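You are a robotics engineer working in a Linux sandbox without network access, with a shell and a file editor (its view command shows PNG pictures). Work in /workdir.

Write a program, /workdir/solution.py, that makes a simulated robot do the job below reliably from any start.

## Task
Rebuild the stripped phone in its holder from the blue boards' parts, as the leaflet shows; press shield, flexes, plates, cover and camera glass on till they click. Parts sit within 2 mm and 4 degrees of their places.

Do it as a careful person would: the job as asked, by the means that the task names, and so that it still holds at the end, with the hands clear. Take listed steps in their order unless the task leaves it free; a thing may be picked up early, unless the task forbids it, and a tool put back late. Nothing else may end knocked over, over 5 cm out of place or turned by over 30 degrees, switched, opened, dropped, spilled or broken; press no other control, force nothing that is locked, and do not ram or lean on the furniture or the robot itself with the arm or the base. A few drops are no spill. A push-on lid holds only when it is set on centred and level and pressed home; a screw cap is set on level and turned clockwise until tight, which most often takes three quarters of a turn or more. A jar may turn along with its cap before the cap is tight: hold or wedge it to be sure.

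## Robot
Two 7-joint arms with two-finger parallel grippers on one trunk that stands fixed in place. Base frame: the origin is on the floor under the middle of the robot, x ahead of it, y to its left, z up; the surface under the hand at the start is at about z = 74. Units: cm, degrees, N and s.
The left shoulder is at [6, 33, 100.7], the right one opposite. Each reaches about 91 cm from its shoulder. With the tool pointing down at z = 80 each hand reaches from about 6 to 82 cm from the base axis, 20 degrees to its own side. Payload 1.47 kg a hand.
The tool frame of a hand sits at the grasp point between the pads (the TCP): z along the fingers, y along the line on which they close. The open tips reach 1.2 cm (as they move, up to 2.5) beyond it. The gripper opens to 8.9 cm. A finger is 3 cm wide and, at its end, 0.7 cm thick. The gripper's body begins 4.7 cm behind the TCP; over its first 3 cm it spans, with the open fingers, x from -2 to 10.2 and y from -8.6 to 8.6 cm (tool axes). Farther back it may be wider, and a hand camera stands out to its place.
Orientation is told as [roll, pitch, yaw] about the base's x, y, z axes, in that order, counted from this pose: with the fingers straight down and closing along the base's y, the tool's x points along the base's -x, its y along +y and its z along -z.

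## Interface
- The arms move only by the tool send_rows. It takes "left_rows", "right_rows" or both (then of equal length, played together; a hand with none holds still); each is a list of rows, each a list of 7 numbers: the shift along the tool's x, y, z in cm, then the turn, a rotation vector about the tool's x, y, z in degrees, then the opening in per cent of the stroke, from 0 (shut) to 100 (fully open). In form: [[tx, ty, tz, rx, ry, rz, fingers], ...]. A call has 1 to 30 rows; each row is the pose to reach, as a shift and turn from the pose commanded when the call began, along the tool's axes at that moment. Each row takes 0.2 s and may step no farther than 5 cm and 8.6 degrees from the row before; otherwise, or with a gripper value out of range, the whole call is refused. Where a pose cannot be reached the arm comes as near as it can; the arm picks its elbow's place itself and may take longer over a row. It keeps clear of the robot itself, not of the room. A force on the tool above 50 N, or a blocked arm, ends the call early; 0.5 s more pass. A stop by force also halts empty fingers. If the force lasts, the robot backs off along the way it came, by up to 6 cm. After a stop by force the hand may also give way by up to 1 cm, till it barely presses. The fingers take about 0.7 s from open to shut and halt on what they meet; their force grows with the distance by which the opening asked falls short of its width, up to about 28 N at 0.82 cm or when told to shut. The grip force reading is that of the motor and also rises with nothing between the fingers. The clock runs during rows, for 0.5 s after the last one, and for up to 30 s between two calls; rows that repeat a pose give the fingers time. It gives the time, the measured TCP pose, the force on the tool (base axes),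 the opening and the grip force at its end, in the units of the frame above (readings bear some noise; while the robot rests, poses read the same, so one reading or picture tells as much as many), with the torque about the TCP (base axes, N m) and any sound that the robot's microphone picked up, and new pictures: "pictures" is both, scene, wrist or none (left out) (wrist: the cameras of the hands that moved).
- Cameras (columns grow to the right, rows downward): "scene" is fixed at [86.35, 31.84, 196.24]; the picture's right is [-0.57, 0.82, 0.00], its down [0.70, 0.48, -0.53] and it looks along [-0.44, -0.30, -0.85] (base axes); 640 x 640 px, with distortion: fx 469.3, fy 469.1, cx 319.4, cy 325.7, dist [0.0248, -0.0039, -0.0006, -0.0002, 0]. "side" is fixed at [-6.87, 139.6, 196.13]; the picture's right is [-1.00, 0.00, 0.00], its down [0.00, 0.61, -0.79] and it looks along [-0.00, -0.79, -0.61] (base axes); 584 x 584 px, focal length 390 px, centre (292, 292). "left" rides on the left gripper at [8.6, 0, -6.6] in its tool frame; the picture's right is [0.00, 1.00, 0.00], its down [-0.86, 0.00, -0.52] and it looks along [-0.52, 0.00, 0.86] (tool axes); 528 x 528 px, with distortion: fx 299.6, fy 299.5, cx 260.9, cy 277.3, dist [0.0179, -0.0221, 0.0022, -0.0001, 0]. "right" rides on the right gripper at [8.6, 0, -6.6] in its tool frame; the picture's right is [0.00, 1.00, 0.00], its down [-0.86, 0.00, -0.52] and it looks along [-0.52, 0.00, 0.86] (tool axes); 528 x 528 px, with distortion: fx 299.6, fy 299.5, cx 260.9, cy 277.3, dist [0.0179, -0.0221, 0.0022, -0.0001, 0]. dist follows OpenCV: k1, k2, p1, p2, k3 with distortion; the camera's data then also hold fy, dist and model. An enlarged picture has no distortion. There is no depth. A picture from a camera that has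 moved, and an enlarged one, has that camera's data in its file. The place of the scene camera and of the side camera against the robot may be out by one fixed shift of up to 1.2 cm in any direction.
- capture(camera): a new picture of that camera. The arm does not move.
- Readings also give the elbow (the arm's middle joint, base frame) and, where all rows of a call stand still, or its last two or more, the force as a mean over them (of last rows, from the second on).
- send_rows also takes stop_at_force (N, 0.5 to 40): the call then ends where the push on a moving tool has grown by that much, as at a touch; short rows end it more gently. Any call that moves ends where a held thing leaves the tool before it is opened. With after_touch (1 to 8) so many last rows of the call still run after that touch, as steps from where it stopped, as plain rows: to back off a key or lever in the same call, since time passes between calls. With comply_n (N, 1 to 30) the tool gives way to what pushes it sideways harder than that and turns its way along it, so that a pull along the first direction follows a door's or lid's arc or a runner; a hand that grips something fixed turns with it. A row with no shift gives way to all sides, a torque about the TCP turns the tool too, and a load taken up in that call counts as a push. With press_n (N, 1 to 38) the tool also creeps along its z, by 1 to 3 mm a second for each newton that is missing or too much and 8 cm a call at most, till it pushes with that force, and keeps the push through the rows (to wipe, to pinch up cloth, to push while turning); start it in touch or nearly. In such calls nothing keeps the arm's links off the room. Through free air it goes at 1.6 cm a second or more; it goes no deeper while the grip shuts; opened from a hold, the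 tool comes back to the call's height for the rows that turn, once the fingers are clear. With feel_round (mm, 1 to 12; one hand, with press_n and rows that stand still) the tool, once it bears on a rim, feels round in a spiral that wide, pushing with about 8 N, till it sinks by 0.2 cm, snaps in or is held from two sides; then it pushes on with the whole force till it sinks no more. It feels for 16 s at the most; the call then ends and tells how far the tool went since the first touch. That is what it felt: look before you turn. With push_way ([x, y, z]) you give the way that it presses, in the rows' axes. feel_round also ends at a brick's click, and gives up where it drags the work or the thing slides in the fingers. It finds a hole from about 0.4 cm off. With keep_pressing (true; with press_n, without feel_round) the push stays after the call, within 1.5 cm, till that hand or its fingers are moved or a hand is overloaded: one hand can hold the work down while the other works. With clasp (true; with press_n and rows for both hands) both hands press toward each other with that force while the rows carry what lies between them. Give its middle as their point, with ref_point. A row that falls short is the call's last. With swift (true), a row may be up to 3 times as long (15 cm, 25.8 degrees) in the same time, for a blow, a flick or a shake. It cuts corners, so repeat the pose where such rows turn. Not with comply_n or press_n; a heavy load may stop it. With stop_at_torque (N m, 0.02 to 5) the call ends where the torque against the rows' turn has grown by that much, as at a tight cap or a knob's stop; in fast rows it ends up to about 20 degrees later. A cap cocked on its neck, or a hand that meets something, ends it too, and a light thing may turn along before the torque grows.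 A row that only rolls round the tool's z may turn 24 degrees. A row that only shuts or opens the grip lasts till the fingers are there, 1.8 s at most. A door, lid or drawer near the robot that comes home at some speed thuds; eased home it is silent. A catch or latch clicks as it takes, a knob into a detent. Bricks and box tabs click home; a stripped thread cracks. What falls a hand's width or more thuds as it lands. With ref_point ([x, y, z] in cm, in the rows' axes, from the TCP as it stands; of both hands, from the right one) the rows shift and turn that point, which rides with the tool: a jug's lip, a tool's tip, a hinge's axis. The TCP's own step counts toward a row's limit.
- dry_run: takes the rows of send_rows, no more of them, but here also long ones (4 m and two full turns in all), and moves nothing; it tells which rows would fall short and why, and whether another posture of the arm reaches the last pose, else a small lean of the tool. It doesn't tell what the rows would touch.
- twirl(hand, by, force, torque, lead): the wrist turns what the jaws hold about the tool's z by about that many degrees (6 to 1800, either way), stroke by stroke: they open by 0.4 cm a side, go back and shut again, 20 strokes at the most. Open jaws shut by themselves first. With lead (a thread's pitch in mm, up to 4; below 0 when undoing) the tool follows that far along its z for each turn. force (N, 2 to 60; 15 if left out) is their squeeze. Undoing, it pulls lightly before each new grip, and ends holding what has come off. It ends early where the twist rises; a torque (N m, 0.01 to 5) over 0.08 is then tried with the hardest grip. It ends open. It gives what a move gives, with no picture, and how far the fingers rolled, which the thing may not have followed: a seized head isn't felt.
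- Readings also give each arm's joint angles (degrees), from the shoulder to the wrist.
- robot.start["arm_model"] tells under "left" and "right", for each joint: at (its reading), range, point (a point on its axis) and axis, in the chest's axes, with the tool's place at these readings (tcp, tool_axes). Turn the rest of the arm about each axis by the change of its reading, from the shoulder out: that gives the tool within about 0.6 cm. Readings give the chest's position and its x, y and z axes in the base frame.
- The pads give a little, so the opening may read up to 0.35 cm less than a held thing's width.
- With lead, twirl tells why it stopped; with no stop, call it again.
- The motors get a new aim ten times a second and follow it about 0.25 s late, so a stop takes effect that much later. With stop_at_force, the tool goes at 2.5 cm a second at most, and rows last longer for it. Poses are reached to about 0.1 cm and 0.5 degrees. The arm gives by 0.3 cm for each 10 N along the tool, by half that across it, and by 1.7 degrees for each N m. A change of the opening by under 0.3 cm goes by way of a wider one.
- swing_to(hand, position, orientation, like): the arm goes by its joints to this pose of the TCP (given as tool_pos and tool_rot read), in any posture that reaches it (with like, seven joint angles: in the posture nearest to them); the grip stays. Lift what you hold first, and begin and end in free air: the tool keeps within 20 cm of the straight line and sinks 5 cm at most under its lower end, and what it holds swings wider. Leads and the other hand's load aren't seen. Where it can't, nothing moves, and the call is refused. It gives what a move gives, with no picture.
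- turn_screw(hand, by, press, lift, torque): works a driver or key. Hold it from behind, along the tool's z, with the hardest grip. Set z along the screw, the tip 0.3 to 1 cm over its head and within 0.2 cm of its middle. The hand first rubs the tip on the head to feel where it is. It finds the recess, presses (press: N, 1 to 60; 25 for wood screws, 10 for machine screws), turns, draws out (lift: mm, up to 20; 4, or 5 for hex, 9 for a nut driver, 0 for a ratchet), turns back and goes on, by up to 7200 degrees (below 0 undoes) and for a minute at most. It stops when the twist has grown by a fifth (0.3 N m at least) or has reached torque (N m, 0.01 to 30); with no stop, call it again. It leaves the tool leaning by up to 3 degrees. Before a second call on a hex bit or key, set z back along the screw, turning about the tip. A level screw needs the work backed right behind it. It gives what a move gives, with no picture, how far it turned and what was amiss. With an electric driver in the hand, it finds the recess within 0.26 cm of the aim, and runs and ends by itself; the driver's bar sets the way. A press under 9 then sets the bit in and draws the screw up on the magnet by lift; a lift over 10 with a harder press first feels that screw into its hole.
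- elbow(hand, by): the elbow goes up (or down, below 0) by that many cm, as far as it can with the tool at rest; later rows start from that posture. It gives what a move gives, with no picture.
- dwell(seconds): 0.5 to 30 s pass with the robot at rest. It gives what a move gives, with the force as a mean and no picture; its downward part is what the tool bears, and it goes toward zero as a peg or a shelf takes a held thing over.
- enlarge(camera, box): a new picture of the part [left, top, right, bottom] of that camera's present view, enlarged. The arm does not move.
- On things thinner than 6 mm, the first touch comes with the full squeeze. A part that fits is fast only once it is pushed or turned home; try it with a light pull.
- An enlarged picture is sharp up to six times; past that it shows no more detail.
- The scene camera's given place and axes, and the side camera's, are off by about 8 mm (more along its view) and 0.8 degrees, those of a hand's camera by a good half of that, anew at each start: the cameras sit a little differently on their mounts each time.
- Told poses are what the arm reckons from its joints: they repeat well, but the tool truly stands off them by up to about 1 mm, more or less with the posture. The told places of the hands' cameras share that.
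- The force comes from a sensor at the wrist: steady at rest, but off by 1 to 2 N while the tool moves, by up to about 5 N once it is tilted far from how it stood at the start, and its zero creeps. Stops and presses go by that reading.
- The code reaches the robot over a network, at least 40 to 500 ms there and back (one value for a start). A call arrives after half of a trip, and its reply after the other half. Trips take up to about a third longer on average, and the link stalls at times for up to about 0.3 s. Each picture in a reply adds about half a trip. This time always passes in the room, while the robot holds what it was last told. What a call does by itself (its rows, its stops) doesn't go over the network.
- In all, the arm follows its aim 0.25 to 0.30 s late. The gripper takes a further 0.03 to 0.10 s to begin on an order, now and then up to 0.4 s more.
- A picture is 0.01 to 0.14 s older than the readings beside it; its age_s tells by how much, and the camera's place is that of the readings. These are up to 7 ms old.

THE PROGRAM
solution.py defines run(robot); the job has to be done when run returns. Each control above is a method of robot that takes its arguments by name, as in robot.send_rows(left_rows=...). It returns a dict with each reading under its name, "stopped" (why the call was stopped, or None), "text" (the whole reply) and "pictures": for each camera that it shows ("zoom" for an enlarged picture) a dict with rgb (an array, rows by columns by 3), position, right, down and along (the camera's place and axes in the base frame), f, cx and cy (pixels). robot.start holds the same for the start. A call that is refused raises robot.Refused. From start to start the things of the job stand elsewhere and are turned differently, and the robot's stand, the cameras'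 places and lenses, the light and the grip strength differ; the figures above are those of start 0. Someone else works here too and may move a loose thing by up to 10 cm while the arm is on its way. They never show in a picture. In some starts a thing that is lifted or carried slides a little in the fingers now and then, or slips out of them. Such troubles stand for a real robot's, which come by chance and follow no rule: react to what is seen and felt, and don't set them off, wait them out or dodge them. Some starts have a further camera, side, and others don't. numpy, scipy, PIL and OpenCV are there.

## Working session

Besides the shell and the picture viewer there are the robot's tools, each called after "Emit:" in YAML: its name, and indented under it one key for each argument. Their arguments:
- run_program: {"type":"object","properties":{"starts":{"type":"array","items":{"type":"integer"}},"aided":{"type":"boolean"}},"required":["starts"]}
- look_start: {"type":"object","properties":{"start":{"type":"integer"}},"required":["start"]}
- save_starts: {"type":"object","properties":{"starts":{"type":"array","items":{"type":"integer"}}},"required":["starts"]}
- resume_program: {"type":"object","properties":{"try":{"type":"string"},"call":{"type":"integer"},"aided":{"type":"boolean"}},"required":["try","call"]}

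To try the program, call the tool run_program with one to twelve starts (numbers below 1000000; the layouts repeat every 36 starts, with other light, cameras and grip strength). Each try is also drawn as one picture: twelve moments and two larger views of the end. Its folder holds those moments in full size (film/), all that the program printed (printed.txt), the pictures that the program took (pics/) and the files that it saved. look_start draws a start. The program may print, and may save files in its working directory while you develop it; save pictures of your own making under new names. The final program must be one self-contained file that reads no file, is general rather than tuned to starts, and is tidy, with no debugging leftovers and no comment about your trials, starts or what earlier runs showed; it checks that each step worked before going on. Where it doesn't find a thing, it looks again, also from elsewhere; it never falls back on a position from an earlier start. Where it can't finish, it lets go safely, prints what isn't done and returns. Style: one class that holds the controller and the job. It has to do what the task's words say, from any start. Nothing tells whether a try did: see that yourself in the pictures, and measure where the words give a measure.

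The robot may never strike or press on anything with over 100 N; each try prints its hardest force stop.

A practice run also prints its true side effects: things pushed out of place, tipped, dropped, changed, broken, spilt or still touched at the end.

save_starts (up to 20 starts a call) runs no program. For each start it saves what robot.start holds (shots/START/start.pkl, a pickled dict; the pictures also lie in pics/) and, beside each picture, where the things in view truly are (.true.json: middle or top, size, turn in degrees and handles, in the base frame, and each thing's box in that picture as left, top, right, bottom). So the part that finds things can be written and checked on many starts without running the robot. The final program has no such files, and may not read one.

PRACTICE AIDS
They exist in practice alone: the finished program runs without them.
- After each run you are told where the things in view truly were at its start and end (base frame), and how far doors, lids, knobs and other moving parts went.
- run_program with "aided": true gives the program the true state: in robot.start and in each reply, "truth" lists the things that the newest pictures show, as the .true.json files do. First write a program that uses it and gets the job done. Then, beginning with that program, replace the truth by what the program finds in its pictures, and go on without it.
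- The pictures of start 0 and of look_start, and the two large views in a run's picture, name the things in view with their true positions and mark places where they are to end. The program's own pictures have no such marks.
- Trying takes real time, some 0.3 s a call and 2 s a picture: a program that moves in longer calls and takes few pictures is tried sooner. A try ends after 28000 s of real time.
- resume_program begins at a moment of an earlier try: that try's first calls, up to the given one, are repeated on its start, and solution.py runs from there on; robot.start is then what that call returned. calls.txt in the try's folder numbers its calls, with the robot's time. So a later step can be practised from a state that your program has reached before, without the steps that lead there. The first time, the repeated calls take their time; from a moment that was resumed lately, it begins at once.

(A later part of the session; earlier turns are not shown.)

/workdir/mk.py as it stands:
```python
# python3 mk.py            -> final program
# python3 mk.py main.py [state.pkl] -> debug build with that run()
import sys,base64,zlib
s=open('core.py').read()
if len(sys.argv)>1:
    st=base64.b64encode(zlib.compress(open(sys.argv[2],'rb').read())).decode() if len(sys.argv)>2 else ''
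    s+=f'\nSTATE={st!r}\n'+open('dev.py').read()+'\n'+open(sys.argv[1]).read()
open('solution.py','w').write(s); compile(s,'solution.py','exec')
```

Emit:
run_program:
  starts: [1,2,3,5,6,7]
  aided: true

```text
start 1: the program crashed; ended at 809 s after 471 calls; force stops 0; side effects: none; picture: runs/052_start1/film.png
truly, at the start (base frame, cm): green main board middle [66.5, 30.6, 75.5], turned -85.0 degrees; blue dock board middle [58.2, -6.2, 75.5], turned -116.0 degrees; ear speaker middle [58.9, 31.2, 75.5], turned -85.0 degrees; front camera middle [59.3, 27.0, 75.6], turned -85.0 degrees; main camera middle [59.6, 22.8, 75.7], turned -85.0 degrees; wide camera middle [63.5, 23.1, 75.7], turned -85.0 degrees; speaker box middle [55.8, -11.1, 75.6], turned -116.0 degrees; coin motor middle [53.8, -15.0, 75.5], turned -116.0 degrees; headphone jack middle [52.1, -18.6, 75.6], turned -116.0 degrees; slim battery middle [63.0, -10.1, 75.5], turned -116.0 degrees; charging coil middle [57.8, -19.0, 75.4], turned -116.0 degrees; chip shield middle [67.8, 24.7, 75.3], turned -85.0 degrees; long flex middle [67.5, -13.8, 75.2], turned -116.0 degrees; battery flex middle [62.0, -21.7, 75.2], turned -116.0 degrees; board cover plate middle [73.6, 30.3, 75.4], turned -85.0 degrees; dock cover plate middle [75.0, 24.6, 75.4], turned -85.0 degrees
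truly, at the end (base frame, cm): green main board middle [66.5, 30.6, 75.5], turned -85.0 degrees; blue dock board middle [69.5, 3.2, 75.9], turned -90.0 degrees; ear speaker middle [58.9, 31.2, 75.5], turned -85.0 degrees; front camera middle [59.3, 27.0, 75.6], turned -85.0 degrees; main camera middle [59.6, 22.8, 75.7], turned -85.0 degrees; wide camera middle [63.5, 23.1, 75.7], turned -85.0 degrees; coin motor middle [71.6, 3.9, 75.9], turned -136.0 degrees; headphone jack middle [71.5, 2.6, 75.9], turned -90.0 degrees; slim battery middle [62.8, -9.4, 75.5], turned -107.0 degrees; charging coil middle [57.8, -18.6, 75.4], turned -117.0 degrees; chip shield middle [67.8, 24.7, 75.3], turned -85.0 degrees; long flex middle [67.6, -13.5, 75.2], turned -117.0 degrees; battery flex middle [62.0, -21.5, 75.2], turned -117.0 degrees; board cover plate middle [73.6, 30.3, 75.4], turned -85.0 degrees; dock cover plate middle [75.0, 24.6, 75.4], turned -85.0 degrees; purple back cover middle [73.1, -20.8, 75.8], turned -117.0 degrees
>> coin motor [  0.34 -35.  ] tilt 180 ok 167
>> headphone jack [  0.34 -35.  ] tilt 180 ok 112
>> dock board [  0.35 -35.  ] tilt 0 ok 140
Traceback (most recent call last):
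  File "solution.py", line 1562, in run
    raise SystemError('end of harness')
SystemError: end of harness

start 2: the program crashed; ended at 466 s after 327 calls; force stops 0; side effects: none; picture: runs/052_start2/film.png
truly, at the start (base frame, cm): green main board middle [64.6, 31.4, 75.5], turned -89.0 degrees; blue dock board middle [59.8, -10.6, 75.5], turned -83.0 degrees; ear speaker middle [57.1, 32.5, 75.5], turned -89.0 degrees; front camera middle [57.1, 28.3, 75.6], turned -89.0 degrees; main camera middle [57.2, 24.1, 75.7], turned -89.0 degrees; wide camera middle [61.1, 24.1, 75.7], turned -89.0 degrees; speaker box middle [60.5, -16.0, 75.6], turned -83.0 degrees; coin motor middle [61.0, -20.4, 75.5], turned -83.0 degrees; headphone jack middle [61.5, -24.3, 75.6], turned -83.0 degrees; slim battery middle [65.9, -11.3, 75.5], turned -83.0 degrees; charging coil middle [66.5, -21.5, 75.4], turned -83.0 degrees; chip shield middle [65.5, 25.4, 75.3], turned -89.0 degrees; long flex middle [71.7, -11.8, 75.2], turned -83.0 degrees; battery flex middle [71.5, -21.5, 75.2], turned -83.0 degrees; board cover plate middle [71.6, 30.7, 75.4], turned -89.0 degrees; dock cover plate middle [72.7, 24.9, 75.4], turned -89.0 degrees
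truly, at the end (base frame, cm): green main board middle [64.6, 31.4, 75.5], turned -89.0 degrees; blue dock board middle [59.8, -10.7, 75.5], turned -82.0 degrees; ear speaker middle [57.1, 32.5, 75.5], turned -89.0 degrees; front camera middle [72.5, 14.5, 75.9], turned -90.0 degrees; main camera middle [57.2, 24.1, 75.7], turned -89.0 degrees; wide camera middle [60.9, 24.1, 75.7], turned -91.0 degrees; speaker box middle [72.5, 3.2, 75.9], turned -90.0 degrees; coin motor middle [76.6, 3.9, 75.9], turned -104.0 degrees; headphone jack middle [61.5, -24.3, 75.6], turned -83.0 degrees; slim battery middle [65.9, -11.3, 75.5], turned -83.0 degrees; charging coil middle [66.5, -21.5, 75.4], turned -83.0 degrees; chip shield middle [65.5, 25.4, 75.3], turned -89.0 degrees; long flex middle [71.7, -11.8, 75.2], turned -83.0 degrees; battery flex middle [71.5, -21.5, 75.2], turned -83.0 degrees; board cover plate middle [71.6, 30.7, 75.4], turned -89.0 degrees; dock cover plate middle [72.7, 24.9, 75.4], turned -89.0 degrees
>> front camera [0.36 0.  ] tilt 0 ok 107
>> coin motor [0.59 0.  ] tilt 0 ok 56
>> speaker box [  0.41 -35.  ] tilt 125 ok 112
Traceback (most recent call last):
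  File "solution.py", line 1562, in run
    raise SystemError('end of harness')
SystemError: end of harness

start 3: the program crashed; ended at 962 s after 524 calls; force stops 0; side effects: none; picture: runs/052_start3/film.png
truly, at the start (base frame, cm): green main board middle [66.5, 30.5, 75.5], turned -92.0 degrees; blue dock board middle [55.1, -8.7, 75.5], turned -82.0 degrees; ear speaker middle [59.0, 32.0, 75.5], turned -92.0 degrees; front camera middle [58.9, 27.8, 75.6], turned -92.0 degrees; main camera middle [58.8, 23.6, 75.7], turned -92.0 degrees; wide camera middle [62.6, 23.4, 75.7], turned -92.0 degrees; speaker box middle [55.8, -14.1, 75.6], turned -82.0 degrees; coin motor middle [56.3, -18.4, 75.5], turned -82.0 degrees; headphone jack middle [56.9, -22.4, 75.6], turned -82.0 degrees; slim battery middle [61.2, -9.3, 75.5], turned -82.0 degrees; charging coil middle [61.8, -19.5, 75.4], turned -82.0 degrees; chip shield middle [67.1, 24.5, 75.3], turned -92.0 degrees; long flex middle [67.0, -9.7, 75.2], turned -82.0 degrees; battery flex middle [66.9, -19.4, 75.2], turned -82.0 degrees; board cover plate middle [73.4, 29.5, 75.4], turned -92.0 degrees; dock cover plate middle [74.3, 23.7, 75.4], turned -92.0 degrees
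truly, at the end (base frame, cm): green main board middle [66.5, 30.5, 75.5], turned -92.0 degrees; blue dock board middle [69.6, 3.2, 75.9], turned -90.0 degrees; ear speaker middle [59.0, 32.0, 75.5], turned -92.0 degrees; front camera middle [58.9, 27.8, 75.6], turned -92.0 degrees; main camera middle [58.8, 23.6, 75.7], turned -92.0 degrees; wide camera middle [71.5, 12.7, 76.0], turned -180.0 degrees; speaker box middle [67.6, 3.2, 75.9], turned -90.0 degrees; slim battery middle [61.2, -9.3, 75.5], turned -82.0 degrees; charging coil middle [61.8, -19.5, 75.4], turned -82.0 degrees; chip shield middle [67.1, 24.5, 75.3], turned -92.0 degrees; long flex middle [67.0, -9.7, 75.2], turned -82.0 degrees; board cover plate middle [73.4, 29.5, 75.4], turned -92.0 degrees; dock cover plate middle [74.3, 23.7, 75.4], turned -92.0 degrees; purple back cover middle [75.6, -12.6, 75.8], turned -82.0 degrees; camera glass middle [80.9, 27.1, 75.5], turned -92.0 degrees; stripped phone middle [69.5, 8.5, 75.9], turned -90.0 degrees
>> wide camera [0.42 0.  ] tilt 180 ok 135
>> speaker box [0.53 0.  ] tilt 166 ok 266
>> dock board [0.36 0.  ] tilt 20 ok 71
Traceback (most recent call last):
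  File "solution.py", line 1562, in run
    raise SystemError('end of harness')
SystemError: end of harness

start 5: the program crashed; ended at 719 s after 453 calls; force stops 0; side effects: none; picture: runs/052_start5/film.png
truly, at the start (base frame, cm): green main board middle [61.0, 29.2, 75.5], turned -84.0 degrees; blue dock board middle [47.4, -10.6, 75.5], turned -89.0 degrees; ear speaker middle [53.4, 29.5, 75.5], turned -84.0 degrees; front camera middle [53.9, 25.4, 75.6], turned -84.0 degrees; main camera middle [54.4, 21.2, 75.7], turned -84.0 degrees; wide camera middle [58.3, 21.6, 75.7], turned -84.0 degrees; speaker box middle [47.5, -16.0, 75.6], turned -89.0 degrees; coin motor middle [47.6, -20.4, 75.5], turned -89.0 degrees; headphone jack middle [47.7, -24.4, 75.6], turned -89.0 degrees; slim battery middle [53.5, -11.9, 75.5], turned -89.0 degrees; charging coil middle [52.9, -22.1, 75.4], turned -89.0 degrees; chip shield middle [62.5, 23.3, 75.3], turned -84.0 degrees; long flex middle [59.2, -13.0, 75.2], turned -89.0 degrees; battery flex middle [58.0, -22.6, 75.2], turned -89.0 degrees; board cover plate middle [68.1, 29.2, 75.4], turned -84.0 degrees; dock cover plate middle [69.7, 23.5, 75.4], turned -84.0 degrees
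truly, at the end (base frame, cm): green main board middle [61.0, 29.2, 75.5], turned -84.0 degrees; blue dock board middle [47.4, -10.6, 75.5], turned -89.0 degrees; ear speaker middle [69.4, 14.4, 75.9], turned -90.0 degrees; front camera middle [53.9, 25.4, 75.6], turned -84.0 degrees; main camera middle [54.4, 21.2, 75.7], turned -84.0 degrees; wide camera middle [58.3, 21.6, 75.7], turned -84.0 degrees; speaker box middle [67.5, 3.2, 75.9], turned -90.0 degrees; coin motor middle [71.6, 3.9, 75.9], turned -136.0 degrees; headphone jack middle [47.7, -24.4, 75.6], turned -89.0 degrees; slim battery middle [53.5, -11.9, 75.5], turned -89.0 degrees; charging coil middle [52.9, -22.1, 75.4], turned -89.0 degrees; chip shield middle [62.5, 23.3, 75.3], turned -84.0 degrees; long flex middle [59.2, -13.0, 75.2], turned -89.0 degrees; battery flex middle [58.0, -22.6, 75.2], turned -89.0 degrees; board cover plate middle [68.1, 29.2, 75.4], turned -84.0 degrees; dock cover plate middle [69.7, 23.5, 75.4], turned -84.0 degrees
>> ear speaker [  0.43 -35.  ] tilt 0 ok 57
>> coin motor [  0.57 -35.  ] tilt 90 ok 241
>> speaker box [0.56 0.  ] tilt 0 ok 103
Traceback (most recent call last):
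  File "solution.py", line 1562, in run
    raise SystemError('end of harness')
SystemError: end of harness

start 6: the program crashed; ended at 1039 s after 576 calls; force stops 0; side effects: none; picture: runs/052_start6/film.png
truly, at the start (base frame, cm): green main board middle [65.7, 30.9, 75.5], turned -91.0 degrees; blue dock board middle [55.4, -13.9, 75.5], turned -70.0 degrees; ear speaker middle [58.3, 32.2, 75.5], turned -91.0 degrees; front camera middle [58.2, 28.0, 75.6], turned -91.0 degrees; main camera middle [58.1, 23.8, 75.7], turned -91.0 degrees; wide camera middle [62.0, 23.7, 75.7], turned -91.0 degrees; speaker box middle [57.2, -18.9, 75.6], turned -70.0 degrees; coin motor middle [58.7, -23.1, 75.5], turned -70.0 degrees; headphone jack middle [60.1, -26.9, 75.6], turned -70.0 degrees; slim battery middle [61.5, -13.2, 75.5], turned -70.0 degrees; charging coil middle [64.3, -23.0, 75.4], turned -70.0 degrees; chip shield middle [66.4, 24.9, 75.3], turned -91.0 degrees; long flex middle [67.3, -12.3, 75.2], turned -70.0 degrees; battery flex middle [69.2, -21.9, 75.2], turned -70.0 degrees; board cover plate middle [72.7, 29.9, 75.4], turned -91.0 degrees; dock cover plate middle [73.6, 24.1, 75.4], turned -91.0 degrees
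truly, at the end (base frame, cm): green main board middle [65.7, 30.9, 75.5], turned -91.0 degrees; blue dock board middle [69.6, 3.3, 75.9], turned -90.0 degrees; ear speaker middle [58.3, 32.2, 75.5], turned -91.0 degrees; front camera middle [58.2, 28.0, 75.6], turned -91.0 degrees; main camera middle [58.1, 23.8, 75.7], turned -91.0 degrees; wide camera middle [62.0, 23.7, 75.7], turned -91.0 degrees; speaker box middle [57.3, -18.9, 75.6], turned -70.0 degrees; coin motor middle [71.6, 3.9, 75.9], turned -153.0 degrees; headphone jack middle [71.5, 2.6, 75.9], turned -90.0 degrees; slim battery middle [60.9, -13.0, 75.5], turned -53.0 degrees; charging coil middle [64.3, -23.0, 75.4], turned -70.0 degrees; chip shield middle [66.4, 24.9, 75.3], turned -91.0 degrees; long flex middle [67.3, -12.3, 75.2], turned -70.0 degrees; battery flex middle [69.2, -21.9, 75.2], turned -70.0 degrees; board cover plate middle [72.7, 29.9, 75.4], turned -91.0 degrees; dock cover plate middle [73.6, 24.1, 75.4], turned -91.0 degrees
>> coin motor [  0.34 -35.  ] tilt 90 ok 115
>> headphone jack [  0.34 -35.  ] tilt 180 ok 165
>> dock board [  0.35 -35.  ] tilt 173 ok 244
Traceback (most recent call last):
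  File "solution.py", line 1562, in run
    raise SystemError('end of harness')
SystemError: end of harness

start 7: the program crashed; ended at 587 s after 397 calls; force stops 0; side effects: none; picture: runs/052_start7/film.png
truly, at the start (base frame, cm): green main board middle [66.6, 31.2, 75.5], turned -93.0 degrees; blue dock board middle [56.0, -12.7, 75.5], turned -80.0 degrees; ear speaker middle [59.1, 32.7, 75.5], turned -93.0 degrees; front camera middle [58.9, 28.5, 75.6], turned -93.0 degrees; main camera middle [58.7, 24.4, 75.7], turned -93.0 degrees; wide camera middle [62.6, 24.2, 75.7], turned -93.0 degrees; speaker box middle [56.9, -18.0, 75.6], turned -80.0 degrees; coin motor middle [57.6, -22.3, 75.5], turned -80.0 degrees; headphone jack middle [58.3, -26.3, 75.6], turned -80.0 degrees; slim battery middle [62.1, -13.0, 75.5], turned -80.0 degrees; charging coil middle [63.1, -23.2, 75.4], turned -80.0 degrees; chip shield middle [67.1, 25.1, 75.3], turned -93.0 degrees; long flex middle [67.9, -13.2, 75.2], turned -80.0 degrees; battery flex middle [68.2, -22.9, 75.2], turned -80.0 degrees; board cover plate middle [73.5, 30.0, 75.4], turned -93.0 degrees; dock cover plate middle [74.2, 24.2, 75.4], turned -93.0 degrees
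truly, at the end (base frame, cm): green main board middle [66.6, 31.2, 75.5], turned -93.0 degrees; blue dock board middle [69.6, 3.2, 75.9], turned -90.0 degrees; ear speaker middle [69.4, 14.4, 75.9], turned -91.0 degrees; front camera middle [58.9, 28.5, 75.6], turned -93.0 degrees; main camera middle [71.5, 14.2, 76.0], turned 180.0 degrees; wide camera middle [62.6, 24.1, 75.7], turned -93.0 degrees; speaker box middle [56.9, -18.0, 75.6], turned -80.0 degrees; slim battery middle [61.0, -13.8, 75.5], turned -105.0 degrees; charging coil middle [63.1, -23.2, 75.4], turned -80.0 degrees; chip shield middle [67.1, 25.2, 75.3], turned -98.0 degrees; long flex middle [67.9, -13.2, 75.2], turned -80.0 degrees; battery flex middle [68.2, -22.9, 75.2], turned -80.0 degrees; board cover plate middle [73.5, 30.0, 75.4], turned -93.0 degrees; dock cover plate middle [74.2, 24.2, 75.4], turned -93.0 degrees; purple back cover middle [76.7, -15.8, 75.8], turned -80.0 degrees; camera glass middle [80.9, 27.4, 75.5], turned -93.0 degrees
>> ear speaker [0.54 0.  ] tilt 0 ok 54
>> main camera [  0.75 -35.  ] tilt 90 ok 112
>> dock board [  0.34 -35.  ] tilt 168 ok 179
Traceback (most recent call last):
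  File "solution.py", line 1562, in run
    raise SystemError('end of harness')
SystemError: end of harness
```

```bash
cd /workdir && cp core_v14.py solution.py && for d in runs/052*; do echo == $d; grep '>>' $d/printed.txt; done
```

```text
== runs/052_start1
>> coin motor [  0.34 -35.  ] tilt 180 ok 167
>> headphone jack [  0.34 -35.  ] tilt 180 ok 112
>> dock board [  0.35 -35.  ] tilt 0 ok 140
== runs/052_start2
>> front camera [0.36 0.  ] tilt 0 ok 107
>> coin motor [0.59 0.  ] tilt 0 ok 56
>> speaker box [  0.41 -35.  ] tilt 125 ok 112
== runs/052_start3
>> wide camera [0.42 0.  ] tilt 180 ok 135
>> speaker box [0.53 0.  ] tilt 166 ok 266
>> dock board [0.36 0.  ] tilt 20 ok 71
== runs/052_start5
>> ear speaker [  0.43 -35.  ] tilt 0 ok 57
>> coin motor [  0.57 -35.  ] tilt 90 ok 241
>> speaker box [0.56 0.  ] tilt 0 ok 103
== runs/052_start6
>> coin motor [  0.34 -35.  ] tilt 90 ok 115
>> headphone jack [  0.34 -35.  ] tilt 180 ok 165
>> dock board [  0.35 -35.  ] tilt 173 ok 244
== runs/052_start7
>> ear speaker [0.54 0.  ] tilt 0 ok 54
>> main camera [  0.75 -35.  ] tilt 90 ok 112
>> dock board [  0.34 -35.  ] tilt 168 ok 179
```

```bash
cd /workdir && python3 mk.py && cmp core.py solution.py && awk 'length>120' solution.py | wc -l && python3 -m pyflakes solution.py 2>&1 | head; grep -n -i "trial\|debug\|earlier run\|open(\|pickle\|truth" solution.py
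```

```text
0
python3.13: No module named pyflakes
```

Emit:
run_program:
  starts: [182,183,184,185,186,187,188,189,190,191,192,193]

```text
start 182: the program ran to its end; ended at 931 s after 618 calls; force stops 0; side effects: none; picture: runs/053_start182/film.png
truly, at the start (base frame, cm): green main board middle [64.6, 31.4, 75.5], turned -89.0 degrees; blue dock board middle [59.8, -10.6, 75.5], turned -83.0 degrees; ear speaker middle [57.1, 32.5, 75.5], turned -89.0 degrees; front camera middle [57.1, 28.3, 75.6], turned -89.0 degrees; main camera middle [57.2, 24.1, 75.7], turned -89.0 degrees; wide camera middle [61.1, 24.1, 75.7], turned -89.0 degrees; speaker box middle [60.5, -16.0, 75.6], turned -83.0 degrees; coin motor middle [61.0, -20.4, 75.5], turned -83.0 degrees; headphone jack middle [61.5, -24.3, 75.6], turned -83.0 degrees; slim battery middle [65.9, -11.3, 75.5], turned -83.0 degrees; charging coil middle [66.5, -21.5, 75.4], turned -83.0 degrees; chip shield middle [65.5, 25.4, 75.3], turned -89.0 degrees; long flex middle [71.7, -11.8, 75.2], turned -83.0 degrees; battery flex middle [71.5, -21.5, 75.2], turned -83.0 degrees; board cover plate middle [71.6, 30.7, 75.4], turned -89.0 degrees; dock cover plate middle [72.7, 24.9, 75.4], turned -89.0 degrees
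truly, at the end (base frame, cm): green main board middle [73.7, 12.3, 75.8], turned -91.0 degrees; main camera middle [76.5, 14.2, 76.0], turned -90.0 degrees; wide camera middle [76.5, 12.7, 76.0], turned -90.0 degrees; board cover plate middle [73.7, 12.9, 76.4], turned -89.0 degrees; dock cover plate middle [74.5, 3.2, 76.4], turned -92.0 degrees; purple back cover middle [74.5, 8.5, 76.1], turned -90.0 degrees; camera glass middle [76.4, 13.5, 76.7], turned -90.0 degrees; fingerprint reader middle [64.2, 42.3, 75.5], turned -90.0 degrees; small blue parts board middle [68.6, 28.5, 74.6], turned -89.0 degrees; stop sleeve middle [68.5, 40.1, 75.3], turned -90.0 degrees; earpiece middle [64.2, 47.3, 75.5], turned -90.0 degrees; stop sleeve middle [68.5, 44.9, 75.3], turned -90.0 degrees; thumb nut middle [73.2, 39.5, 75.2], turned -90.0 degrees; large blue parts board middle [72.0, -15.8, 75.0], turned -83.0 degrees; thumb nut middle [73.2, 44.7, 75.2], turned -90.0 degrees; selfie camera middle [64.2, 52.3, 75.5], turned -90.0 degrees
The phone is rebuilt.

start 183: the program ran to its end; ended at 752 s after 586 calls; force stops 0; side effects: none; picture: runs/053_start183/film.png
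truly, at the start (base frame, cm): green main board middle [66.5, 30.5, 75.5], turned -92.0 degrees; blue dock board middle [55.1, -8.7, 75.5], turned -82.0 degrees; ear speaker middle [59.0, 32.0, 75.5], turned -92.0 degrees; front camera middle [58.9, 27.8, 75.6], turned -92.0 degrees; main camera middle [58.8, 23.6, 75.7], turned -92.0 degrees; wide camera middle [62.6, 23.4, 75.7], turned -92.0 degrees; speaker box middle [55.8, -14.1, 75.6], turned -82.0 degrees; coin motor middle [56.3, -18.4, 75.5], turned -82.0 degrees; headphone jack middle [56.9, -22.4, 75.6], turned -82.0 degrees; slim battery middle [61.2, -9.3, 75.5], turned -82.0 degrees; charging coil middle [61.8, -19.5, 75.4], turned -82.0 degrees; chip shield middle [67.1, 24.5, 75.3], turned -92.0 degrees; long flex middle [67.0, -9.7, 75.2], turned -82.0 degrees; battery flex middle [66.9, -19.4, 75.2], turned -82.0 degrees; board cover plate middle [73.4, 29.5, 75.4], turned -92.0 degrees; dock cover plate middle [74.3, 23.7, 75.4], turned -92.0 degrees
truly, at the end (base frame, cm): green main board middle [68.7, 12.4, 75.8], turned -91.0 degrees; main camera middle [71.5, 14.2, 76.0], turned -90.0 degrees; wide camera middle [71.5, 12.7, 76.0], turned -90.0 degrees; slim battery middle [69.2, 7.7, 75.9], turned -90.0 degrees; board cover plate middle [68.8, 13.0, 76.4], turned -90.0 degrees; dock cover plate middle [69.5, 3.2, 76.4], turned -90.0 degrees; purple back cover middle [69.5, 8.5, 76.1], turned -90.0 degrees; camera glass middle [71.5, 13.5, 76.7], turned -88.0 degrees; fingerprint reader middle [59.2, 42.3, 75.5], turned -90.0 degrees; stop sleeve middle [63.5, 40.1, 75.3], turned -90.0 degrees; thumb nut middle [68.2, 39.5, 75.2], turned -90.0 degrees; stop sleeve middle [63.5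, 44.9, 75.3], turned -90.0 degrees; small blue parts board middle [70.4, 27.4, 74.6], turned -92.0 degrees; earpiece middle [59.2, 47.3, 75.5], turned -90.0 degrees; thumb nut middle [68.2, 44.7, 75.2], turned -90.0 degrees; large blue parts board middle [67.3, -13.7, 75.0], turned -82.0 degrees
The phone is rebuilt.

start 184: the program ran to its end; ended at 950 s after 726 calls; force stops 0; side effects: none; picture: runs/053_start184/film.png
truly, at the start (base frame, cm): green main board middle [67.4, 26.9, 75.5], turned -92.0 degrees; blue dock board middle [61.9, -19.7, 75.5], turned -71.0 degrees; ear speaker middle [60.0, 28.4, 75.5], turned -92.0 degrees; main camera middle [59.7, 20.0, 75.7], turned -92.0 degrees; wide camera middle [63.6, 19.8, 75.7], turned -92.0 degrees; speaker box middle [63.6, -24.8, 75.6], turned -71.0 degrees; coin motor middle [65.1, -29.0, 75.5], turned -71.0 degrees; headphone jack middle [66.3, -32.8, 75.6], turned -71.0 degrees; slim battery middle [68.1, -19.1, 75.5], turned -71.0 degrees; charging coil middle [70.7, -29.0, 75.4], turned -71.0 degrees; chip shield middle [68.0, 20.9, 75.3], turned -92.0 degrees; long flex middle [73.8, -18.4, 75.2], turned -71.0 degrees; battery flex middle [75.6, -28.0, 75.2], turned -71.0 degrees; board cover plate middle [74.4, 25.8, 75.4], turned -92.0 degrees; dock cover plate middle [75.2, 20.0, 75.4], turned -92.0 degrees; purple back cover middle [82.9, -19.6, 75.8], turned -71.0 degrees
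truly, at the end (base frame, cm): green main board middle [73.7, 7.3, 75.8], turned -90.0 degrees; main camera middle [76.4, 9.2, 76.0], turned -90.0 degrees; wide camera middle [76.4, 7.7, 76.0], turned -90.0 degrees; slim battery middle [74.1, 2.7, 75.9], turned -90.0 degrees; charging coil middle [73.1, 1.8, 76.2], turned -91.0 degrees; board cover plate middle [73.7, 7.9, 76.4], turned -91.0 degrees; dock cover plate middle [74.5, -1.8, 76.4], turned -90.0 degrees; purple back cover middle [74.5, 3.5, 76.1], turned -90.0 degrees; camera glass middle [76.4, 8.4, 76.7], turned -90.0 degrees; fingerprint reader middle [64.2, 37.3, 75.5], turned -90.0 degrees; stop sleeve middle [68.5, 35.1, 75.3], turned -90.0 degrees; earpiece middle [64.2, 42.3, 75.5], turned -90.0 degrees; stop sleeve middle [68.5, 39.9, 75.3], turned -90.0 degrees; small blue parts board middle [71.3, 23.8, 74.6], turned -92.0 degrees; thumb nut middle [73.2, 34.5, 75.2], turned -90.0 degrees; selfie camera middle [64.2, 47.3, 75.5], turned -90.0 degrees
The phone is rebuilt.

start 185: the program ran to its end; ended at 722 s after 576 calls; force stops 0; side effects: none; picture: runs/053_start185/film.png
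truly, at the start (base frame, cm): green main board middle [61.0, 29.2, 75.5], turned -84.0 degrees; blue dock board middle [47.4, -10.6, 75.5], turned -89.0 degrees; ear speaker middle [53.4, 29.5, 75.5], turned -84.0 degrees; front camera middle [53.9, 25.4, 75.6], turned -84.0 degrees; main camera middle [54.4, 21.2, 75.7], turned -84.0 degrees; wide camera middle [58.3, 21.6, 75.7], turned -84.0 degrees; speaker box middle [47.5, -16.0, 75.6], turned -89.0 degrees; coin motor middle [47.6, -20.4, 75.5], turned -89.0 degrees; headphone jack middle [47.7, -24.4, 75.6], turned -89.0 degrees; slim battery middle [53.5, -11.9, 75.5], turned -89.0 degrees; charging coil middle [52.9, -22.1, 75.4], turned -89.0 degrees; chip shield middle [62.5, 23.3, 75.3], turned -84.0 degrees; long flex middle [59.2, -13.0, 75.2], turned -89.0 degrees; battery flex middle [58.0, -22.6, 75.2], turned -89.0 degrees; board cover plate middle [68.1, 29.2, 75.4], turned -84.0 degrees; dock cover plate middle [69.7, 23.5, 75.4], turned -84.0 degrees
truly, at the end (base frame, cm): green main board middle [68.7, 12.4, 75.8], turned -90.0 degrees; main camera middle [71.4, 14.3, 76.0], turned -91.0 degrees; wide camera middle [71.4, 12.8, 76.0], turned -90.0 degrees; slim battery middle [69.1, 7.7, 75.9], turned -90.0 degrees; board cover plate middle [68.7, 13.0, 76.4], turned -91.0 degrees; dock cover plate middle [69.5, 3.2, 76.4], turned -88.0 degrees; purple back cover middle [69.5, 8.5, 76.1], turned -90.0 degrees; camera glass middle [71.4, 13.5, 76.7], turned -90.0 degrees; fingerprint reader middle [59.2, 42.3, 75.5], turned -90.0 degrees; small blue parts board middle [65.3, 26.6, 74.6], turned -84.0 degrees; stop sleeve middle [63.5, 40.1, 75.3], turned -90.0 degrees; large blue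 parts board middle [59.1, -17.0, 75.0], turned -89.0 degrees; thumb nut middle [68.2, 39.5, 75.2], turned -90.0 degrees; stop sleeve middle [63.5, 44.9, 75.3], turned -90.0 degrees; earpiece middle [59.2, 47.3, 75.5], turned -90.0 degrees; thumb nut middle [68.2, 44.7, 75.2], turned -90.0 degrees
The phone is rebuilt.

start 186: the program ran to its end; ended at 713 s after 575 calls; force stops 0; side effects: none; picture: runs/053_start186/film.png
truly, at the start (base frame, cm): green main board middle [65.7, 30.9, 75.5], turned -91.0 degrees; blue dock board middle [55.4, -13.9, 75.5], turned -70.0 degrees; ear speaker middle [58.3, 32.2, 75.5], turned -91.0 degrees; front camera middle [58.2, 28.0, 75.6], turned -91.0 degrees; main camera middle [58.1, 23.8, 75.7], turned -91.0 degrees; wide camera middle [62.0, 23.8, 75.7], turned -91.0 degrees; speaker box middle [57.3, -18.9, 75.6], turned -70.0 degrees; coin motor middle [58.7, -23.1, 75.5], turned -70.0 degrees; headphone jack middle [60.1, -26.8, 75.6], turned -70.0 degrees; slim battery middle [61.5, -13.1, 75.5], turned -70.0 degrees; charging coil middle [64.3, -23.0, 75.4], turned -70.0 degrees; chip shield middle [66.4, 24.9, 75.3], turned -91.0 degrees; long flex middle [67.3, -12.3, 75.2], turned -70.0 degrees; battery flex middle [69.2, -21.8, 75.2], turned -70.0 degrees; board cover plate middle [72.7, 30.0, 75.4], turned -91.0 degrees; dock cover plate middle [73.6, 24.1, 75.4], turned -91.0 degrees
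truly, at the end (base frame, cm): green main board middle [68.7, 12.4, 75.8], turned -90.0 degrees; main camera middle [71.5, 14.3, 76.0], turned -90.0 degrees; wide camera middle [71.5, 12.7, 76.0], turned -90.0 degrees; slim battery middle [69.2, 7.7, 75.9], turned -90.0 degrees; board cover plate middle [68.8, 13.0, 76.4], turned -91.0 degrees; dock cover plate middle [69.5, 3.2, 76.4], turned -91.0 degrees; purple back cover middle [69.5, 8.5, 76.1], turned -90.0 degrees; camera glass middle [71.5, 13.5, 76.7], turned -89.0 degrees; fingerprint reader middle [59.2, 42.3, 75.5], turned -90.0 degrees; stop sleeve middle [63.5, 40.1, 75.3], turned -90.0 degrees; small blue parts board middle [69.7, 27.8, 74.6], turned -91.0 degrees; thumb nut middle [68.2, 39.5, 75.2], turned -90.0 degrees; stop sleeve middle [63.5, 44.9, 75.3], turned -90.0 degrees; earpiece middle [59.2, 47.3, 75.5], turned -90.0 degrees; thumb nut middle [68.2, 44.7, 75.2], turned -90.0 degrees; large blue parts board middle [68.5, -16.2, 75.0], turned -70.0 degrees
The phone is rebuilt.

start 187: the program ran to its end; ended at 1087 s after 791 calls; force stops 0; side effects: none; picture: runs/053_start187/film.png
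truly, at the start (base frame, cm): green main board middle [66.6, 31.2, 75.5], turned -93.0 degrees; blue dock board middle [56.0, -12.7, 75.5], turned -80.0 degrees; ear speaker middle [59.1, 32.7, 75.5], turned -93.0 degrees; front camera middle [58.9, 28.5, 75.6], turned -93.0 degrees; main camera middle [58.7, 24.4, 75.7], turned -93.0 degrees; wide camera middle [62.6, 24.2, 75.7], turned -93.0 degrees; speaker box middle [56.9, -18.0, 75.6], turned -80.0 degrees; coin motor middle [57.6, -22.3, 75.5], turned -80.0 degrees; headphone jack middle [58.3, -26.3, 75.6], turned -80.0 degrees; slim battery middle [62.1, -13.0, 75.5], turned -80.0 degrees; charging coil middle [63.1, -23.2, 75.4], turned -80.0 degrees; chip shield middle [67.1, 25.1, 75.3], turned -93.0 degrees; long flex middle [67.9, -13.2, 75.2], turned -80.0 degrees; battery flex middle [68.2, -22.9, 75.2], turned -80.0 degrees; board cover plate middle [73.5, 30.0, 75.4], turned -93.0 degrees; dock cover plate middle [74.2, 24.2, 75.4], turned -93.0 degrees
truly, at the end (base frame, cm): green main board middle [68.7, 12.3, 75.8], turned -91.0 degrees; main camera middle [71.4, 14.2, 76.0], turned -90.0 degrees; wide camera middle [71.4, 12.7, 76.0], turned -90.0 degrees; slim battery middle [69.1, 7.7, 75.9], turned -90.0 degrees; charging coil middle [68.2, 6.9, 76.2], turned -89.0 degrees; long flex middle [69.8, 7.7, 76.0], turned -89.0 degrees; board cover plate middle [68.7, 12.9, 76.4], turned -89.0 degrees; dock cover plate middle [69.5, 3.2, 76.4], turned -91.0 degrees; purple back cover middle [69.5, 8.5, 76.1], turned -90.0 degrees; camera glass middle [71.4, 13.5, 76.7], turned -90.0 degrees; fingerprint reader middle [59.2, 42.3, 75.5], turned -90.0 degrees; stop sleeve middle [63.5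, 40.1, 75.3], turned -90.0 degrees; thumb nut middle [68.2, 39.5, 75.2], turned -90.0 degrees; small blue parts board middle [70.4, 28.0, 74.6], turned -93.0 degrees; stop sleeve middle [63.5, 44.9, 75.3], turned -90.0 degrees; earpiece middle [59.2, 47.3, 75.5], turned -90.0 degrees
The phone is rebuilt.

start 188: the program ran to its end; ended at 765 s after 600 calls; force stops 0; side effects: none; picture: runs/053_start188/film.png
truly, at the start (base frame, cm): green main board middle [64.8, 24.8, 75.5], turned -87.0 degrees; blue dock board middle [62.9, -14.1, 75.5], turned -107.0 degrees; ear speaker middle [57.3, 25.5, 75.5], turned -87.0 degrees; front camera middle [57.5, 21.3, 75.6], turned -87.0 degrees; main camera middle [57.8, 17.1, 75.7], turned -87.0 degrees; wide camera middle [61.7, 17.4, 75.7], turned -87.0 degrees; speaker box middle [61.3, -19.3, 75.6], turned -107.0 degrees; coin motor middle [60.0, -23.5, 75.5], turned -107.0 degrees; headphone jack middle [58.8, -27.3, 75.6], turned -107.0 degrees; slim battery middle [68.2, -17.2, 75.5], turned -107.0 degrees; charging coil middle [64.5, -26.8, 75.4], turned -107.0 degrees; chip shield middle [66.0, 18.8, 75.3], turned -87.0 degrees; long flex middle [73.3, -20.1, 75.2], turned -107.0 degrees; battery flex middle [69.1, -28.8, 75.2], turned -107.0 degrees; board cover plate middle [71.9, 24.4, 75.4], turned -87.0 degrees; dock cover plate middle [73.2, 18.6, 75.4], turned -87.0 degrees
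truly, at the end (base frame, cm): green main board middle [73.7, 7.3, 75.8], turned -90.0 degrees; main camera middle [76.5, 9.2, 76.0], turned -90.0 degrees; wide camera middle [76.4, 7.7, 76.0], turned -91.0 degrees; slim battery middle [74.1, 2.7, 75.9], turned -90.0 degrees; charging coil middle [73.2, 1.8, 76.2], turned -89.0 degrees; long flex middle [74.8, 2.7, 76.0], turned -89.0 degrees; board cover plate middle [73.7, 7.9, 76.4], turned -90.0 degrees; dock cover plate middle [74.5, -1.8, 76.4], turned -91.0 degrees; purple back cover middle [74.5, 3.5, 76.1], turned -90.0 degrees; camera glass middle [76.4, 8.4, 76.7], turned -89.0 degrees; fingerprint reader middle [64.2, 37.3, 75.5], turned -90.0 degrees; stop sleeve middle [68.5, 35.1, 75.3], turned -90.0 degrees; earpiece middle [64.2, 42.3, 75.5], turned -90.0 degrees; stop sleeve middle [68.5, 39.9, 75.3], turned -90.0 degrees; small blue parts board middle [69.0, 22.0, 74.6], turned -87.0 degrees; thumb nut middle [73.2, 34.5, 75.2], turned -90.0 degrees
The phone is rebuilt.

start 189: the program ran to its end; ended at 789 s after 560 calls; force stops 0; side effects: none; picture: runs/053_start189/film.png
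truly, at the start (base frame, cm): green main board middle [60.7, 31.2, 75.5], turned -88.0 degrees; blue dock board middle [59.3, -5.0, 75.5], turned -103.0 degrees; ear speaker middle [53.1, 32.1, 75.5], turned -88.0 degrees; front camera middle [53.3, 27.9, 75.6], turned -88.0 degrees; main camera middle [53.5, 23.7, 75.7], turned -88.0 degrees; wide camera middle [57.4, 23.9, 75.7], turned -88.0 degrees; speaker box middle [58.1, -10.2, 75.6], turned -103.0 degrees; coin motor middle [57.2, -14.5, 75.5], turned -103.0 degrees; headphone jack middle [56.3, -18.4, 75.6], turned -103.0 degrees; slim battery middle [64.9, -7.6, 75.5], turned -103.0 degrees; charging coil middle [62.0, -17.4, 75.4], turned -103.0 degrees; chip shield middle [61.7, 25.2, 75.3], turned -88.0 degrees; long flex middle [70.2, -10.0, 75.2], turned -103.0 degrees; battery flex middle [66.7, -19.1, 75.2], turned -103.0 degrees; board cover plate middle [67.7, 30.7, 75.4], turned -88.0 degrees; dock cover plate middle [68.9, 24.9, 75.4], turned -88.0 degrees
truly, at the end (base frame, cm): green main board middle [68.8, 12.4, 75.8], turned -90.0 degrees; main camera middle [71.5, 14.2, 76.0], turned -90.0 degrees; wide camera middle [71.5, 12.8, 76.0], turned -89.0 degrees; slim battery middle [69.2, 7.7, 75.9], turned -90.0 degrees; charging coil middle [68.2, 6.9, 76.2], turned -90.0 degrees; long flex middle [69.8, 7.7, 76.0], turned -90.0 degrees; board cover plate middle [68.8, 13.0, 76.4], turned -87.0 degrees; dock cover plate middle [69.5, 3.2, 76.4], turned -90.0 degrees; purple back cover middle [69.5, 8.5, 76.1], turned -90.0 degrees; camera glass middle [71.5, 13.5, 76.7], turned -89.0 degrees; small blue parts board middle [64.8, 28.4, 74.6], turned -88.0 degrees; fingerprint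 reader middle [59.2, 42.3, 75.5], turned -90.0 degrees; stop sleeve middle [63.5, 40.1, 75.3], turned -90.0 degrees; thumb nut middle [68.2, 39.5, 75.2], turned -90.0 degrees; stop sleeve middle [63.5, 44.9, 75.3], turned -90.0 degrees; earpiece middle [59.2, 47.3, 75.5], turned -90.0 degrees
The phone is rebuilt.

start 190: the program ran to its end; ended at 803 s after 553 calls; force stops 0; side effects: none; picture: runs/053_start190/film.png
truly, at the start (base frame, cm): green main board middle [64.7, 26.4, 75.5], turned -97.0 degrees; blue dock board middle [62.1, -10.5, 75.5], turned -106.0 degrees; ear speaker middle [57.4, 28.6, 75.5], turned -97.0 degrees; front camera middle [56.9, 24.4, 75.6], turned -97.0 degrees; main camera middle [56.4, 20.2, 75.7], turned -97.0 degrees; wide camera middle [60.2, 19.7, 75.7], turned -97.0 degrees; speaker box middle [60.6, -15.7, 75.6], turned -106.0 degrees; coin motor middle [59.4, -19.9, 75.5], turned -106.0 degrees; headphone jack middle [58.3, -23.8, 75.6], turned -106.0 degrees; slim battery middle [67.5, -13.5, 75.5], turned -106.0 degrees; charging coil middle [64.0, -23.1, 75.4], turned -106.0 degrees; chip shield middle [64.8, 20.4, 75.3], turned -97.0 degrees; long flex middle [72.6, -16.3, 75.2], turned -106.0 degrees; battery flex middle [68.6, -25.1, 75.2], turned -106.0 degrees; board cover plate middle [71.6, 24.8, 75.4], turned -97.0 degrees; dock cover plate middle [71.8, 18.9, 75.4], turned -97.0 degrees
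truly, at the end (base frame, cm): green main board middle [73.7, 7.3, 75.8], turned -90.0 degrees; main camera middle [76.4, 9.3, 76.0], turned -90.0 degrees; wide camera middle [76.4, 7.8, 76.0], turned -90.0 degrees; slim battery middle [74.1, 2.7, 75.9], turned -90.0 degrees; board cover plate middle [73.7, 8.0, 76.4], turned -90.0 degrees; dock cover plate middle [74.5, -1.8, 76.4], turned -90.0 degrees; purple back cover middle [74.5, 3.5, 76.1], turned -90.0 degrees; camera glass middle [76.4, 8.5, 76.7], turned -89.0 degrees; fingerprint reader middle [64.2, 37.3, 75.5], turned -90.0 degrees; stop sleeve middle [68.5, 35.1, 75.3], turned -90.0 degrees; earpiece middle [64.2, 42.3, 75.5], turned -90.0 degrees; small blue parts board middle [68.3, 22.9, 74.6], turned -97.0 degrees; stop sleeve middle [68.5, 39.9, 75.3], turned -90.0 degrees; thumb nut middle [73.2, 34.5, 75.2], turned -90.0 degrees; selfie camera middle [64.2, 47.3, 75.5], turned -90.0 degrees; stop sleeve middle [68.5, 44.7, 75.3], turned -90.0 degrees
The phone is rebuilt.

start 191: the program ran to its end; ended at 758 s after 567 calls; force stops 0; side effects: none; picture: runs/053_start191/film.png
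truly, at the start (base frame, cm): green main board middle [69.6, 21.7, 75.5], turned -96.0 degrees; blue dock board middle [55.5, -19.3, 75.5], turned -85.0 degrees; ear speaker middle [62.3, 23.6, 75.5], turned -96.0 degrees; front camera middle [61.9, 19.4, 75.6], turned -96.0 degrees; main camera middle [61.5, 15.2, 75.7], turned -96.0 degrees; wide camera middle [65.3, 14.8, 75.7], turned -96.0 degrees; speaker box middle [56.0, -24.7, 75.6], turned -85.0 degrees; coin motor middle [56.4, -29.0, 75.5], turned -85.0 degrees; headphone jack middle [56.7, -33.0, 75.6], turned -85.0 degrees; slim battery middle [61.6, -20.1, 75.5], turned -85.0 degrees; charging coil middle [61.8, -30.4, 75.4], turned -85.0 degrees; chip shield middle [69.8, 15.6, 75.3], turned -96.0 degrees; long flex middle [67.4, -20.8, 75.2], turned -85.0 degrees; battery flex middle [66.8, -30.5, 75.2], turned -85.0 degrees; board cover plate middle [76.5, 20.2, 75.4], turned -96.0 degrees; dock cover plate middle [77.0, 14.3, 75.4], turned -96.0 degrees
truly, at the end (base frame, cm): green main board middle [73.7, 2.4, 75.8], turned -90.0 degrees; main camera middle [76.4, 4.3, 76.0], turned -89.0 degrees; wide camera middle [76.4, 2.8, 76.0], turned -90.0 degrees; slim battery middle [74.2, -2.3, 75.9], turned -90.0 degrees; board cover plate middle [73.8, 3.0, 76.4], turned -89.0 degrees; dock cover plate middle [74.5, -6.8, 76.4], turned -90.0 degrees; purple back cover middle [74.5, -1.5, 76.1], turned -90.0 degrees; camera glass middle [76.4, 3.5, 76.7], turned -90.0 degrees; fingerprint reader middle [64.2, 32.3, 75.5], turned -90.0 degrees; earpiece middle [64.2, 37.3, 75.5], turned -90.0 degrees; stop sleeve middle [68.5, 30.1, 75.3], turned -90.0 degrees; stop sleeve middle [68.5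, 34.9, 75.3], turned -90.0 degrees; large blue parts board middle [67.5, -24.8, 75.0], turned -85.0 degrees; selfie camera middle [64.2, 42.3, 75.5], turned -90.0 degrees; stop sleeve middle [68.5, 39.7, 75.3], turned -90.0 degrees; thumb nut middle [73.2, 29.5, 75.2], turned -90.0 degrees
The phone is rebuilt.

start 192: the program ran to its end; ended at 876 s after 576 calls; force stops 0; side effects: none; picture: runs/053_start192/film.png
truly, at the start (base frame, cm): green main board middle [61.9, 31.3, 75.5], turned -94.0 degrees; blue dock board middle [59.2, -9.1, 75.5], turned -88.0 degrees; ear speaker middle [54.5, 33.0, 75.5], turned -94.0 degrees; front camera middle [54.2, 28.8, 75.6], turned -94.0 degrees; main camera middle [53.9, 24.6, 75.7], turned -94.0 degrees; wide camera middle [57.8, 24.4, 75.7], turned -94.0 degrees; speaker box middle [59.3, -14.5, 75.6], turned -88.0 degrees; coin motor middle [59.4, -18.9, 75.5], turned -88.0 degrees; headphone jack middle [59.5, -22.9, 75.6], turned -88.0 degrees; slim battery middle [65.2, -10.3, 75.5], turned -88.0 degrees; charging coil middle [64.8, -20.6, 75.4], turned -88.0 degrees; chip shield middle [62.3, 25.3, 75.3], turned -94.0 degrees; long flex middle [70.9, -11.4, 75.2], turned -88.0 degrees; battery flex middle [69.8, -21.0, 75.2], turned -88.0 degrees; board cover plate middle [68.8, 30.0, 75.4], turned -94.0 degrees; dock cover plate middle [69.4, 24.2, 75.4], turned -94.0 degrees
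truly, at the end (base frame, cm): green main board middle [68.6, 12.3, 75.8], turned -90.0 degrees; main camera middle [71.4, 14.3, 76.0], turned -90.0 degrees; wide camera middle [71.4, 12.8, 76.0], turned -90.0 degrees; slim battery middle [69.1, 7.7, 75.9], turned -90.0 degrees; charging coil middle [68.2, 6.9, 76.2], turned -89.0 degrees; board cover plate middle [68.7, 13.0, 76.4], turned -89.0 degrees; dock cover plate middle [69.5, 3.2, 76.4], turned -90.0 degrees; purple back cover middle [69.5, 8.5, 76.1], turned -90.0 degrees; camera glass middle [71.4, 13.5, 76.7], turned -90.0 degrees; fingerprint reader middle [59.2, 42.3, 75.5], turned -90.0 degrees; small blue parts board middle [65.7, 28.0, 74.6], turned -94.0 degrees; stop sleeve middle [63.5, 40.1, 75.3], turned -90.0 degrees; thumb nut middle [68.2, 39.5, 75.2], turned -90.0 degrees; stop sleeve middle [63.5, 44.9, 75.3], turned -90.0 degrees; earpiece middle [59.2, 47.3, 75.5], turned -90.0 degrees; thumb nut middle [68.2, 44.7, 75.2], turned -90.0 degrees
The phone is rebuilt.

start 193: the program ran to its end; ended at 818 s after 575 calls; force stops 0; side effects: none; picture: runs/053_start193/film.png
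truly, at the start (base frame, cm): green main board middle [61.1, 28.7, 75.5], turned -79.0 degrees; blue dock board middle [55.7, -9.7, 75.5], turned -84.0 degrees; ear speaker middle [53.5, 28.4, 75.5], turned -79.0 degrees; front camera middle [54.4, 24.3, 75.6], turned -79.0 degrees; main camera middle [55.2, 20.2, 75.7], turned -79.0 degrees; wide camera middle [59.0, 20.9, 75.7], turned -79.0 degrees; speaker box middle [56.2, -15.1, 75.6], turned -84.0 degrees; coin motor middle [56.6, -19.5, 75.5], turned -84.0 degrees; headphone jack middle [57.0, -23.5, 75.6], turned -84.0 degrees; slim battery middle [61.8, -10.5, 75.5], turned -84.0 degrees; charging coil middle [62.1, -20.8, 75.4], turned -84.0 degrees; chip shield middle [63.1, 23.0, 75.3], turned -79.0 degrees; long flex middle [67.6, -11.2, 75.2], turned -84.0 degrees; battery flex middle [67.1, -20.9, 75.2], turned -84.0 degrees; board cover plate middle [68.2, 29.3, 75.4], turned -79.0 degrees; dock cover plate middle [70.3, 23.8, 75.4], turned -79.0 degrees
truly, at the end (base frame, cm): green main board middle [68.7, 12.4, 75.8], turned -90.0 degrees; main camera middle [71.5, 14.3, 76.0], turned -91.0 degrees; wide camera middle [71.5, 12.8, 76.0], turned -90.0 degrees; slim battery middle [69.1, 7.7, 75.9], turned -90.0 degrees; charging coil middle [68.2, 6.9, 76.2], turned -90.0 degrees; board cover plate middle [68.8, 13.0, 76.4], turned -90.0 degrees; dock cover plate middle [69.5, 3.2, 76.4], turned -90.0 degrees; purple back cover middle [69.5, 8.5, 76.1], turned -90.0 degrees; camera glass middle [71.4, 13.5, 76.7], turned -89.0 degrees; fingerprint reader middle [59.2, 42.3, 75.5], turned -90.0 degrees; small blue parts board middle [65.6, 26.5, 74.6], turned -79.0 degrees; stop sleeve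 middle [63.5, 40.1, 75.3], turned -90.0 degrees; thumb nut middle [68.2, 39.5, 75.2], turned -90.0 degrees; stop sleeve middle [63.5, 44.9, 75.3], turned -90.0 degrees; earpiece middle [59.2, 47.3, 75.5], turned -90.0 degrees; thumb nut middle [68.2, 44.7, 75.2], turned -90.0 degrees
The phone is rebuilt.
```

```bash
cd /workdir && cp solution.py core_v19_verified.py && ls runs/053_start187 runs/053_start187/film; ls runs/053_start187/pics | wc -l; ls runs/053_start187/pics | tail -8; head -c 1500 runs/053_start187/calls.txt; echo; cat runs/053_start187/printed.txt; cut -c1-200 runs/053_start187/calls.txt | grep -i -c "stop\|thud\|left the"; cat mont.py
```

```text
runs/053_start187:
calls.txt
film
film.png
pics
printed.txt
solution.py

runs/053_start187/film:
00_0s.png
01_36s.png
02_83s.png
03_118s.png
04_168s.png
05_236s.png
06_369s.png
07_515s.png
08_653s.png
09_765s.png
10_943s.png
11_1087s.png
372
837_zoom.json
837_zoom.png
838_zoom.json
838_zoom.png
841_zoom.json
841_zoom.png
842_zoom.json
842_zoom.png
1 4.6 s swing_to
2 5.7 s send_rows
3 5.8 s enlarge
4 6.7 s capture
5 12.4 s swing_to
6 13.5 s send_rows
7 13.6 s enlarge
8 14.4 s capture
9 17.5 s swing_to
10 19.4 s swing_to
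11 21.4 s send_rows
12 22.3 s swing_to
13 24.6 s send_rows
14 25.6 s send_rows
15 27.1 s send_rows
16 29.1 s swing_to
17 30.6 s send_rows
18 31.5 s swing_to
19 31.6 s enlarge
20 32.8 s send_rows
21 33.6 s swing_to
22 36.3 s send_rows
23 37.4 s send_rows
24 38.8 s send_rows
25 40.6 s swing_to
26 41.7 s send_rows
27 41.8 s capture
28 43.4 s swing_to
29 44.3 s send_rows
30 44.4 s capture
31 46.4 s swing_to
32 48.2 s swing_to
33 50.3 s send_rows
34 51.2 s swing_to
35 53.9 s send_rows
36 54.9 s send_rows
37 56.5 s send_rows
38 59.8 s swing_to
39 61.2 s send_rows
40 62.1 s swing_to
41 62.2 s enlarge
42 63.2 s send_rows
43 64.1 s swing_to
44 66.5 s send_rows
45 67.6 s send_rows
46 69.0 s send_rows
47 71.4 s swing_to
48 72.4 s send_rows
49 72.5 s capture
50 74.2 s swing_to
51 75.1 s send_rows
52 75.2 s capture
53 76.9 s swing_to
54 77.7 s send_rows
55 77.8 s capture
56 80.0 s swing_to
57 81.8 s send_rows
58 82.7 s swing_to
59 82.8 s enlarge
60 83.1 s dry_run
61 84.0 s send_rows
62 85.5 s send_rows
63 87.0 s send_rows
64 88.5 s send_rows
65 92.7 s send_rows
66 93.6 s swing_to
67 93.7 s enlarge
68 93.9 s enlarge
69 95.5 s send_rows
70 97.5 s send_rows
71 97.6 s enlarge
72 97.8 s enlarge
73 99.3 s send_rows
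74 100.2 s swing_to
75 102.7 s send_rows
76 103.9 s send_rows
77 105.8 s send_rows
78 108.7 s swing_to
79 110
The phone is rebuilt.
0
# python3 mont.py cols size files...
import sys,cv2,numpy as np,os
c,s=int(sys.argv[1]),int(sys.argv[2]); ims=[]
for f in [f for f in sys.argv[3:] if not f.endswith('.pkl')]:
    im=cv2.imread(f)
    for k in range(max(1,round(im.shape[1]/im.shape[0]))):
        w=im.shape[0]; a=cv2.resize(im[:,k*w:(k+1)*w] if im.shape[1]>=1.9*w else im,(s,s),interpolation=cv2.INTER_AREA); cv2.putText(a,os.path.basename(f)[:-4],(3,14),0,.5,(0,255,255),1); ims.append(a)
ims+=[ims[0]*0]*(-len(ims)%c)
cv2.imwrite('/workdir/tmp/a.png',np.vstack([np.hstack(ims[i:i+c]) for i in range(0,len(ims),c)]))
```

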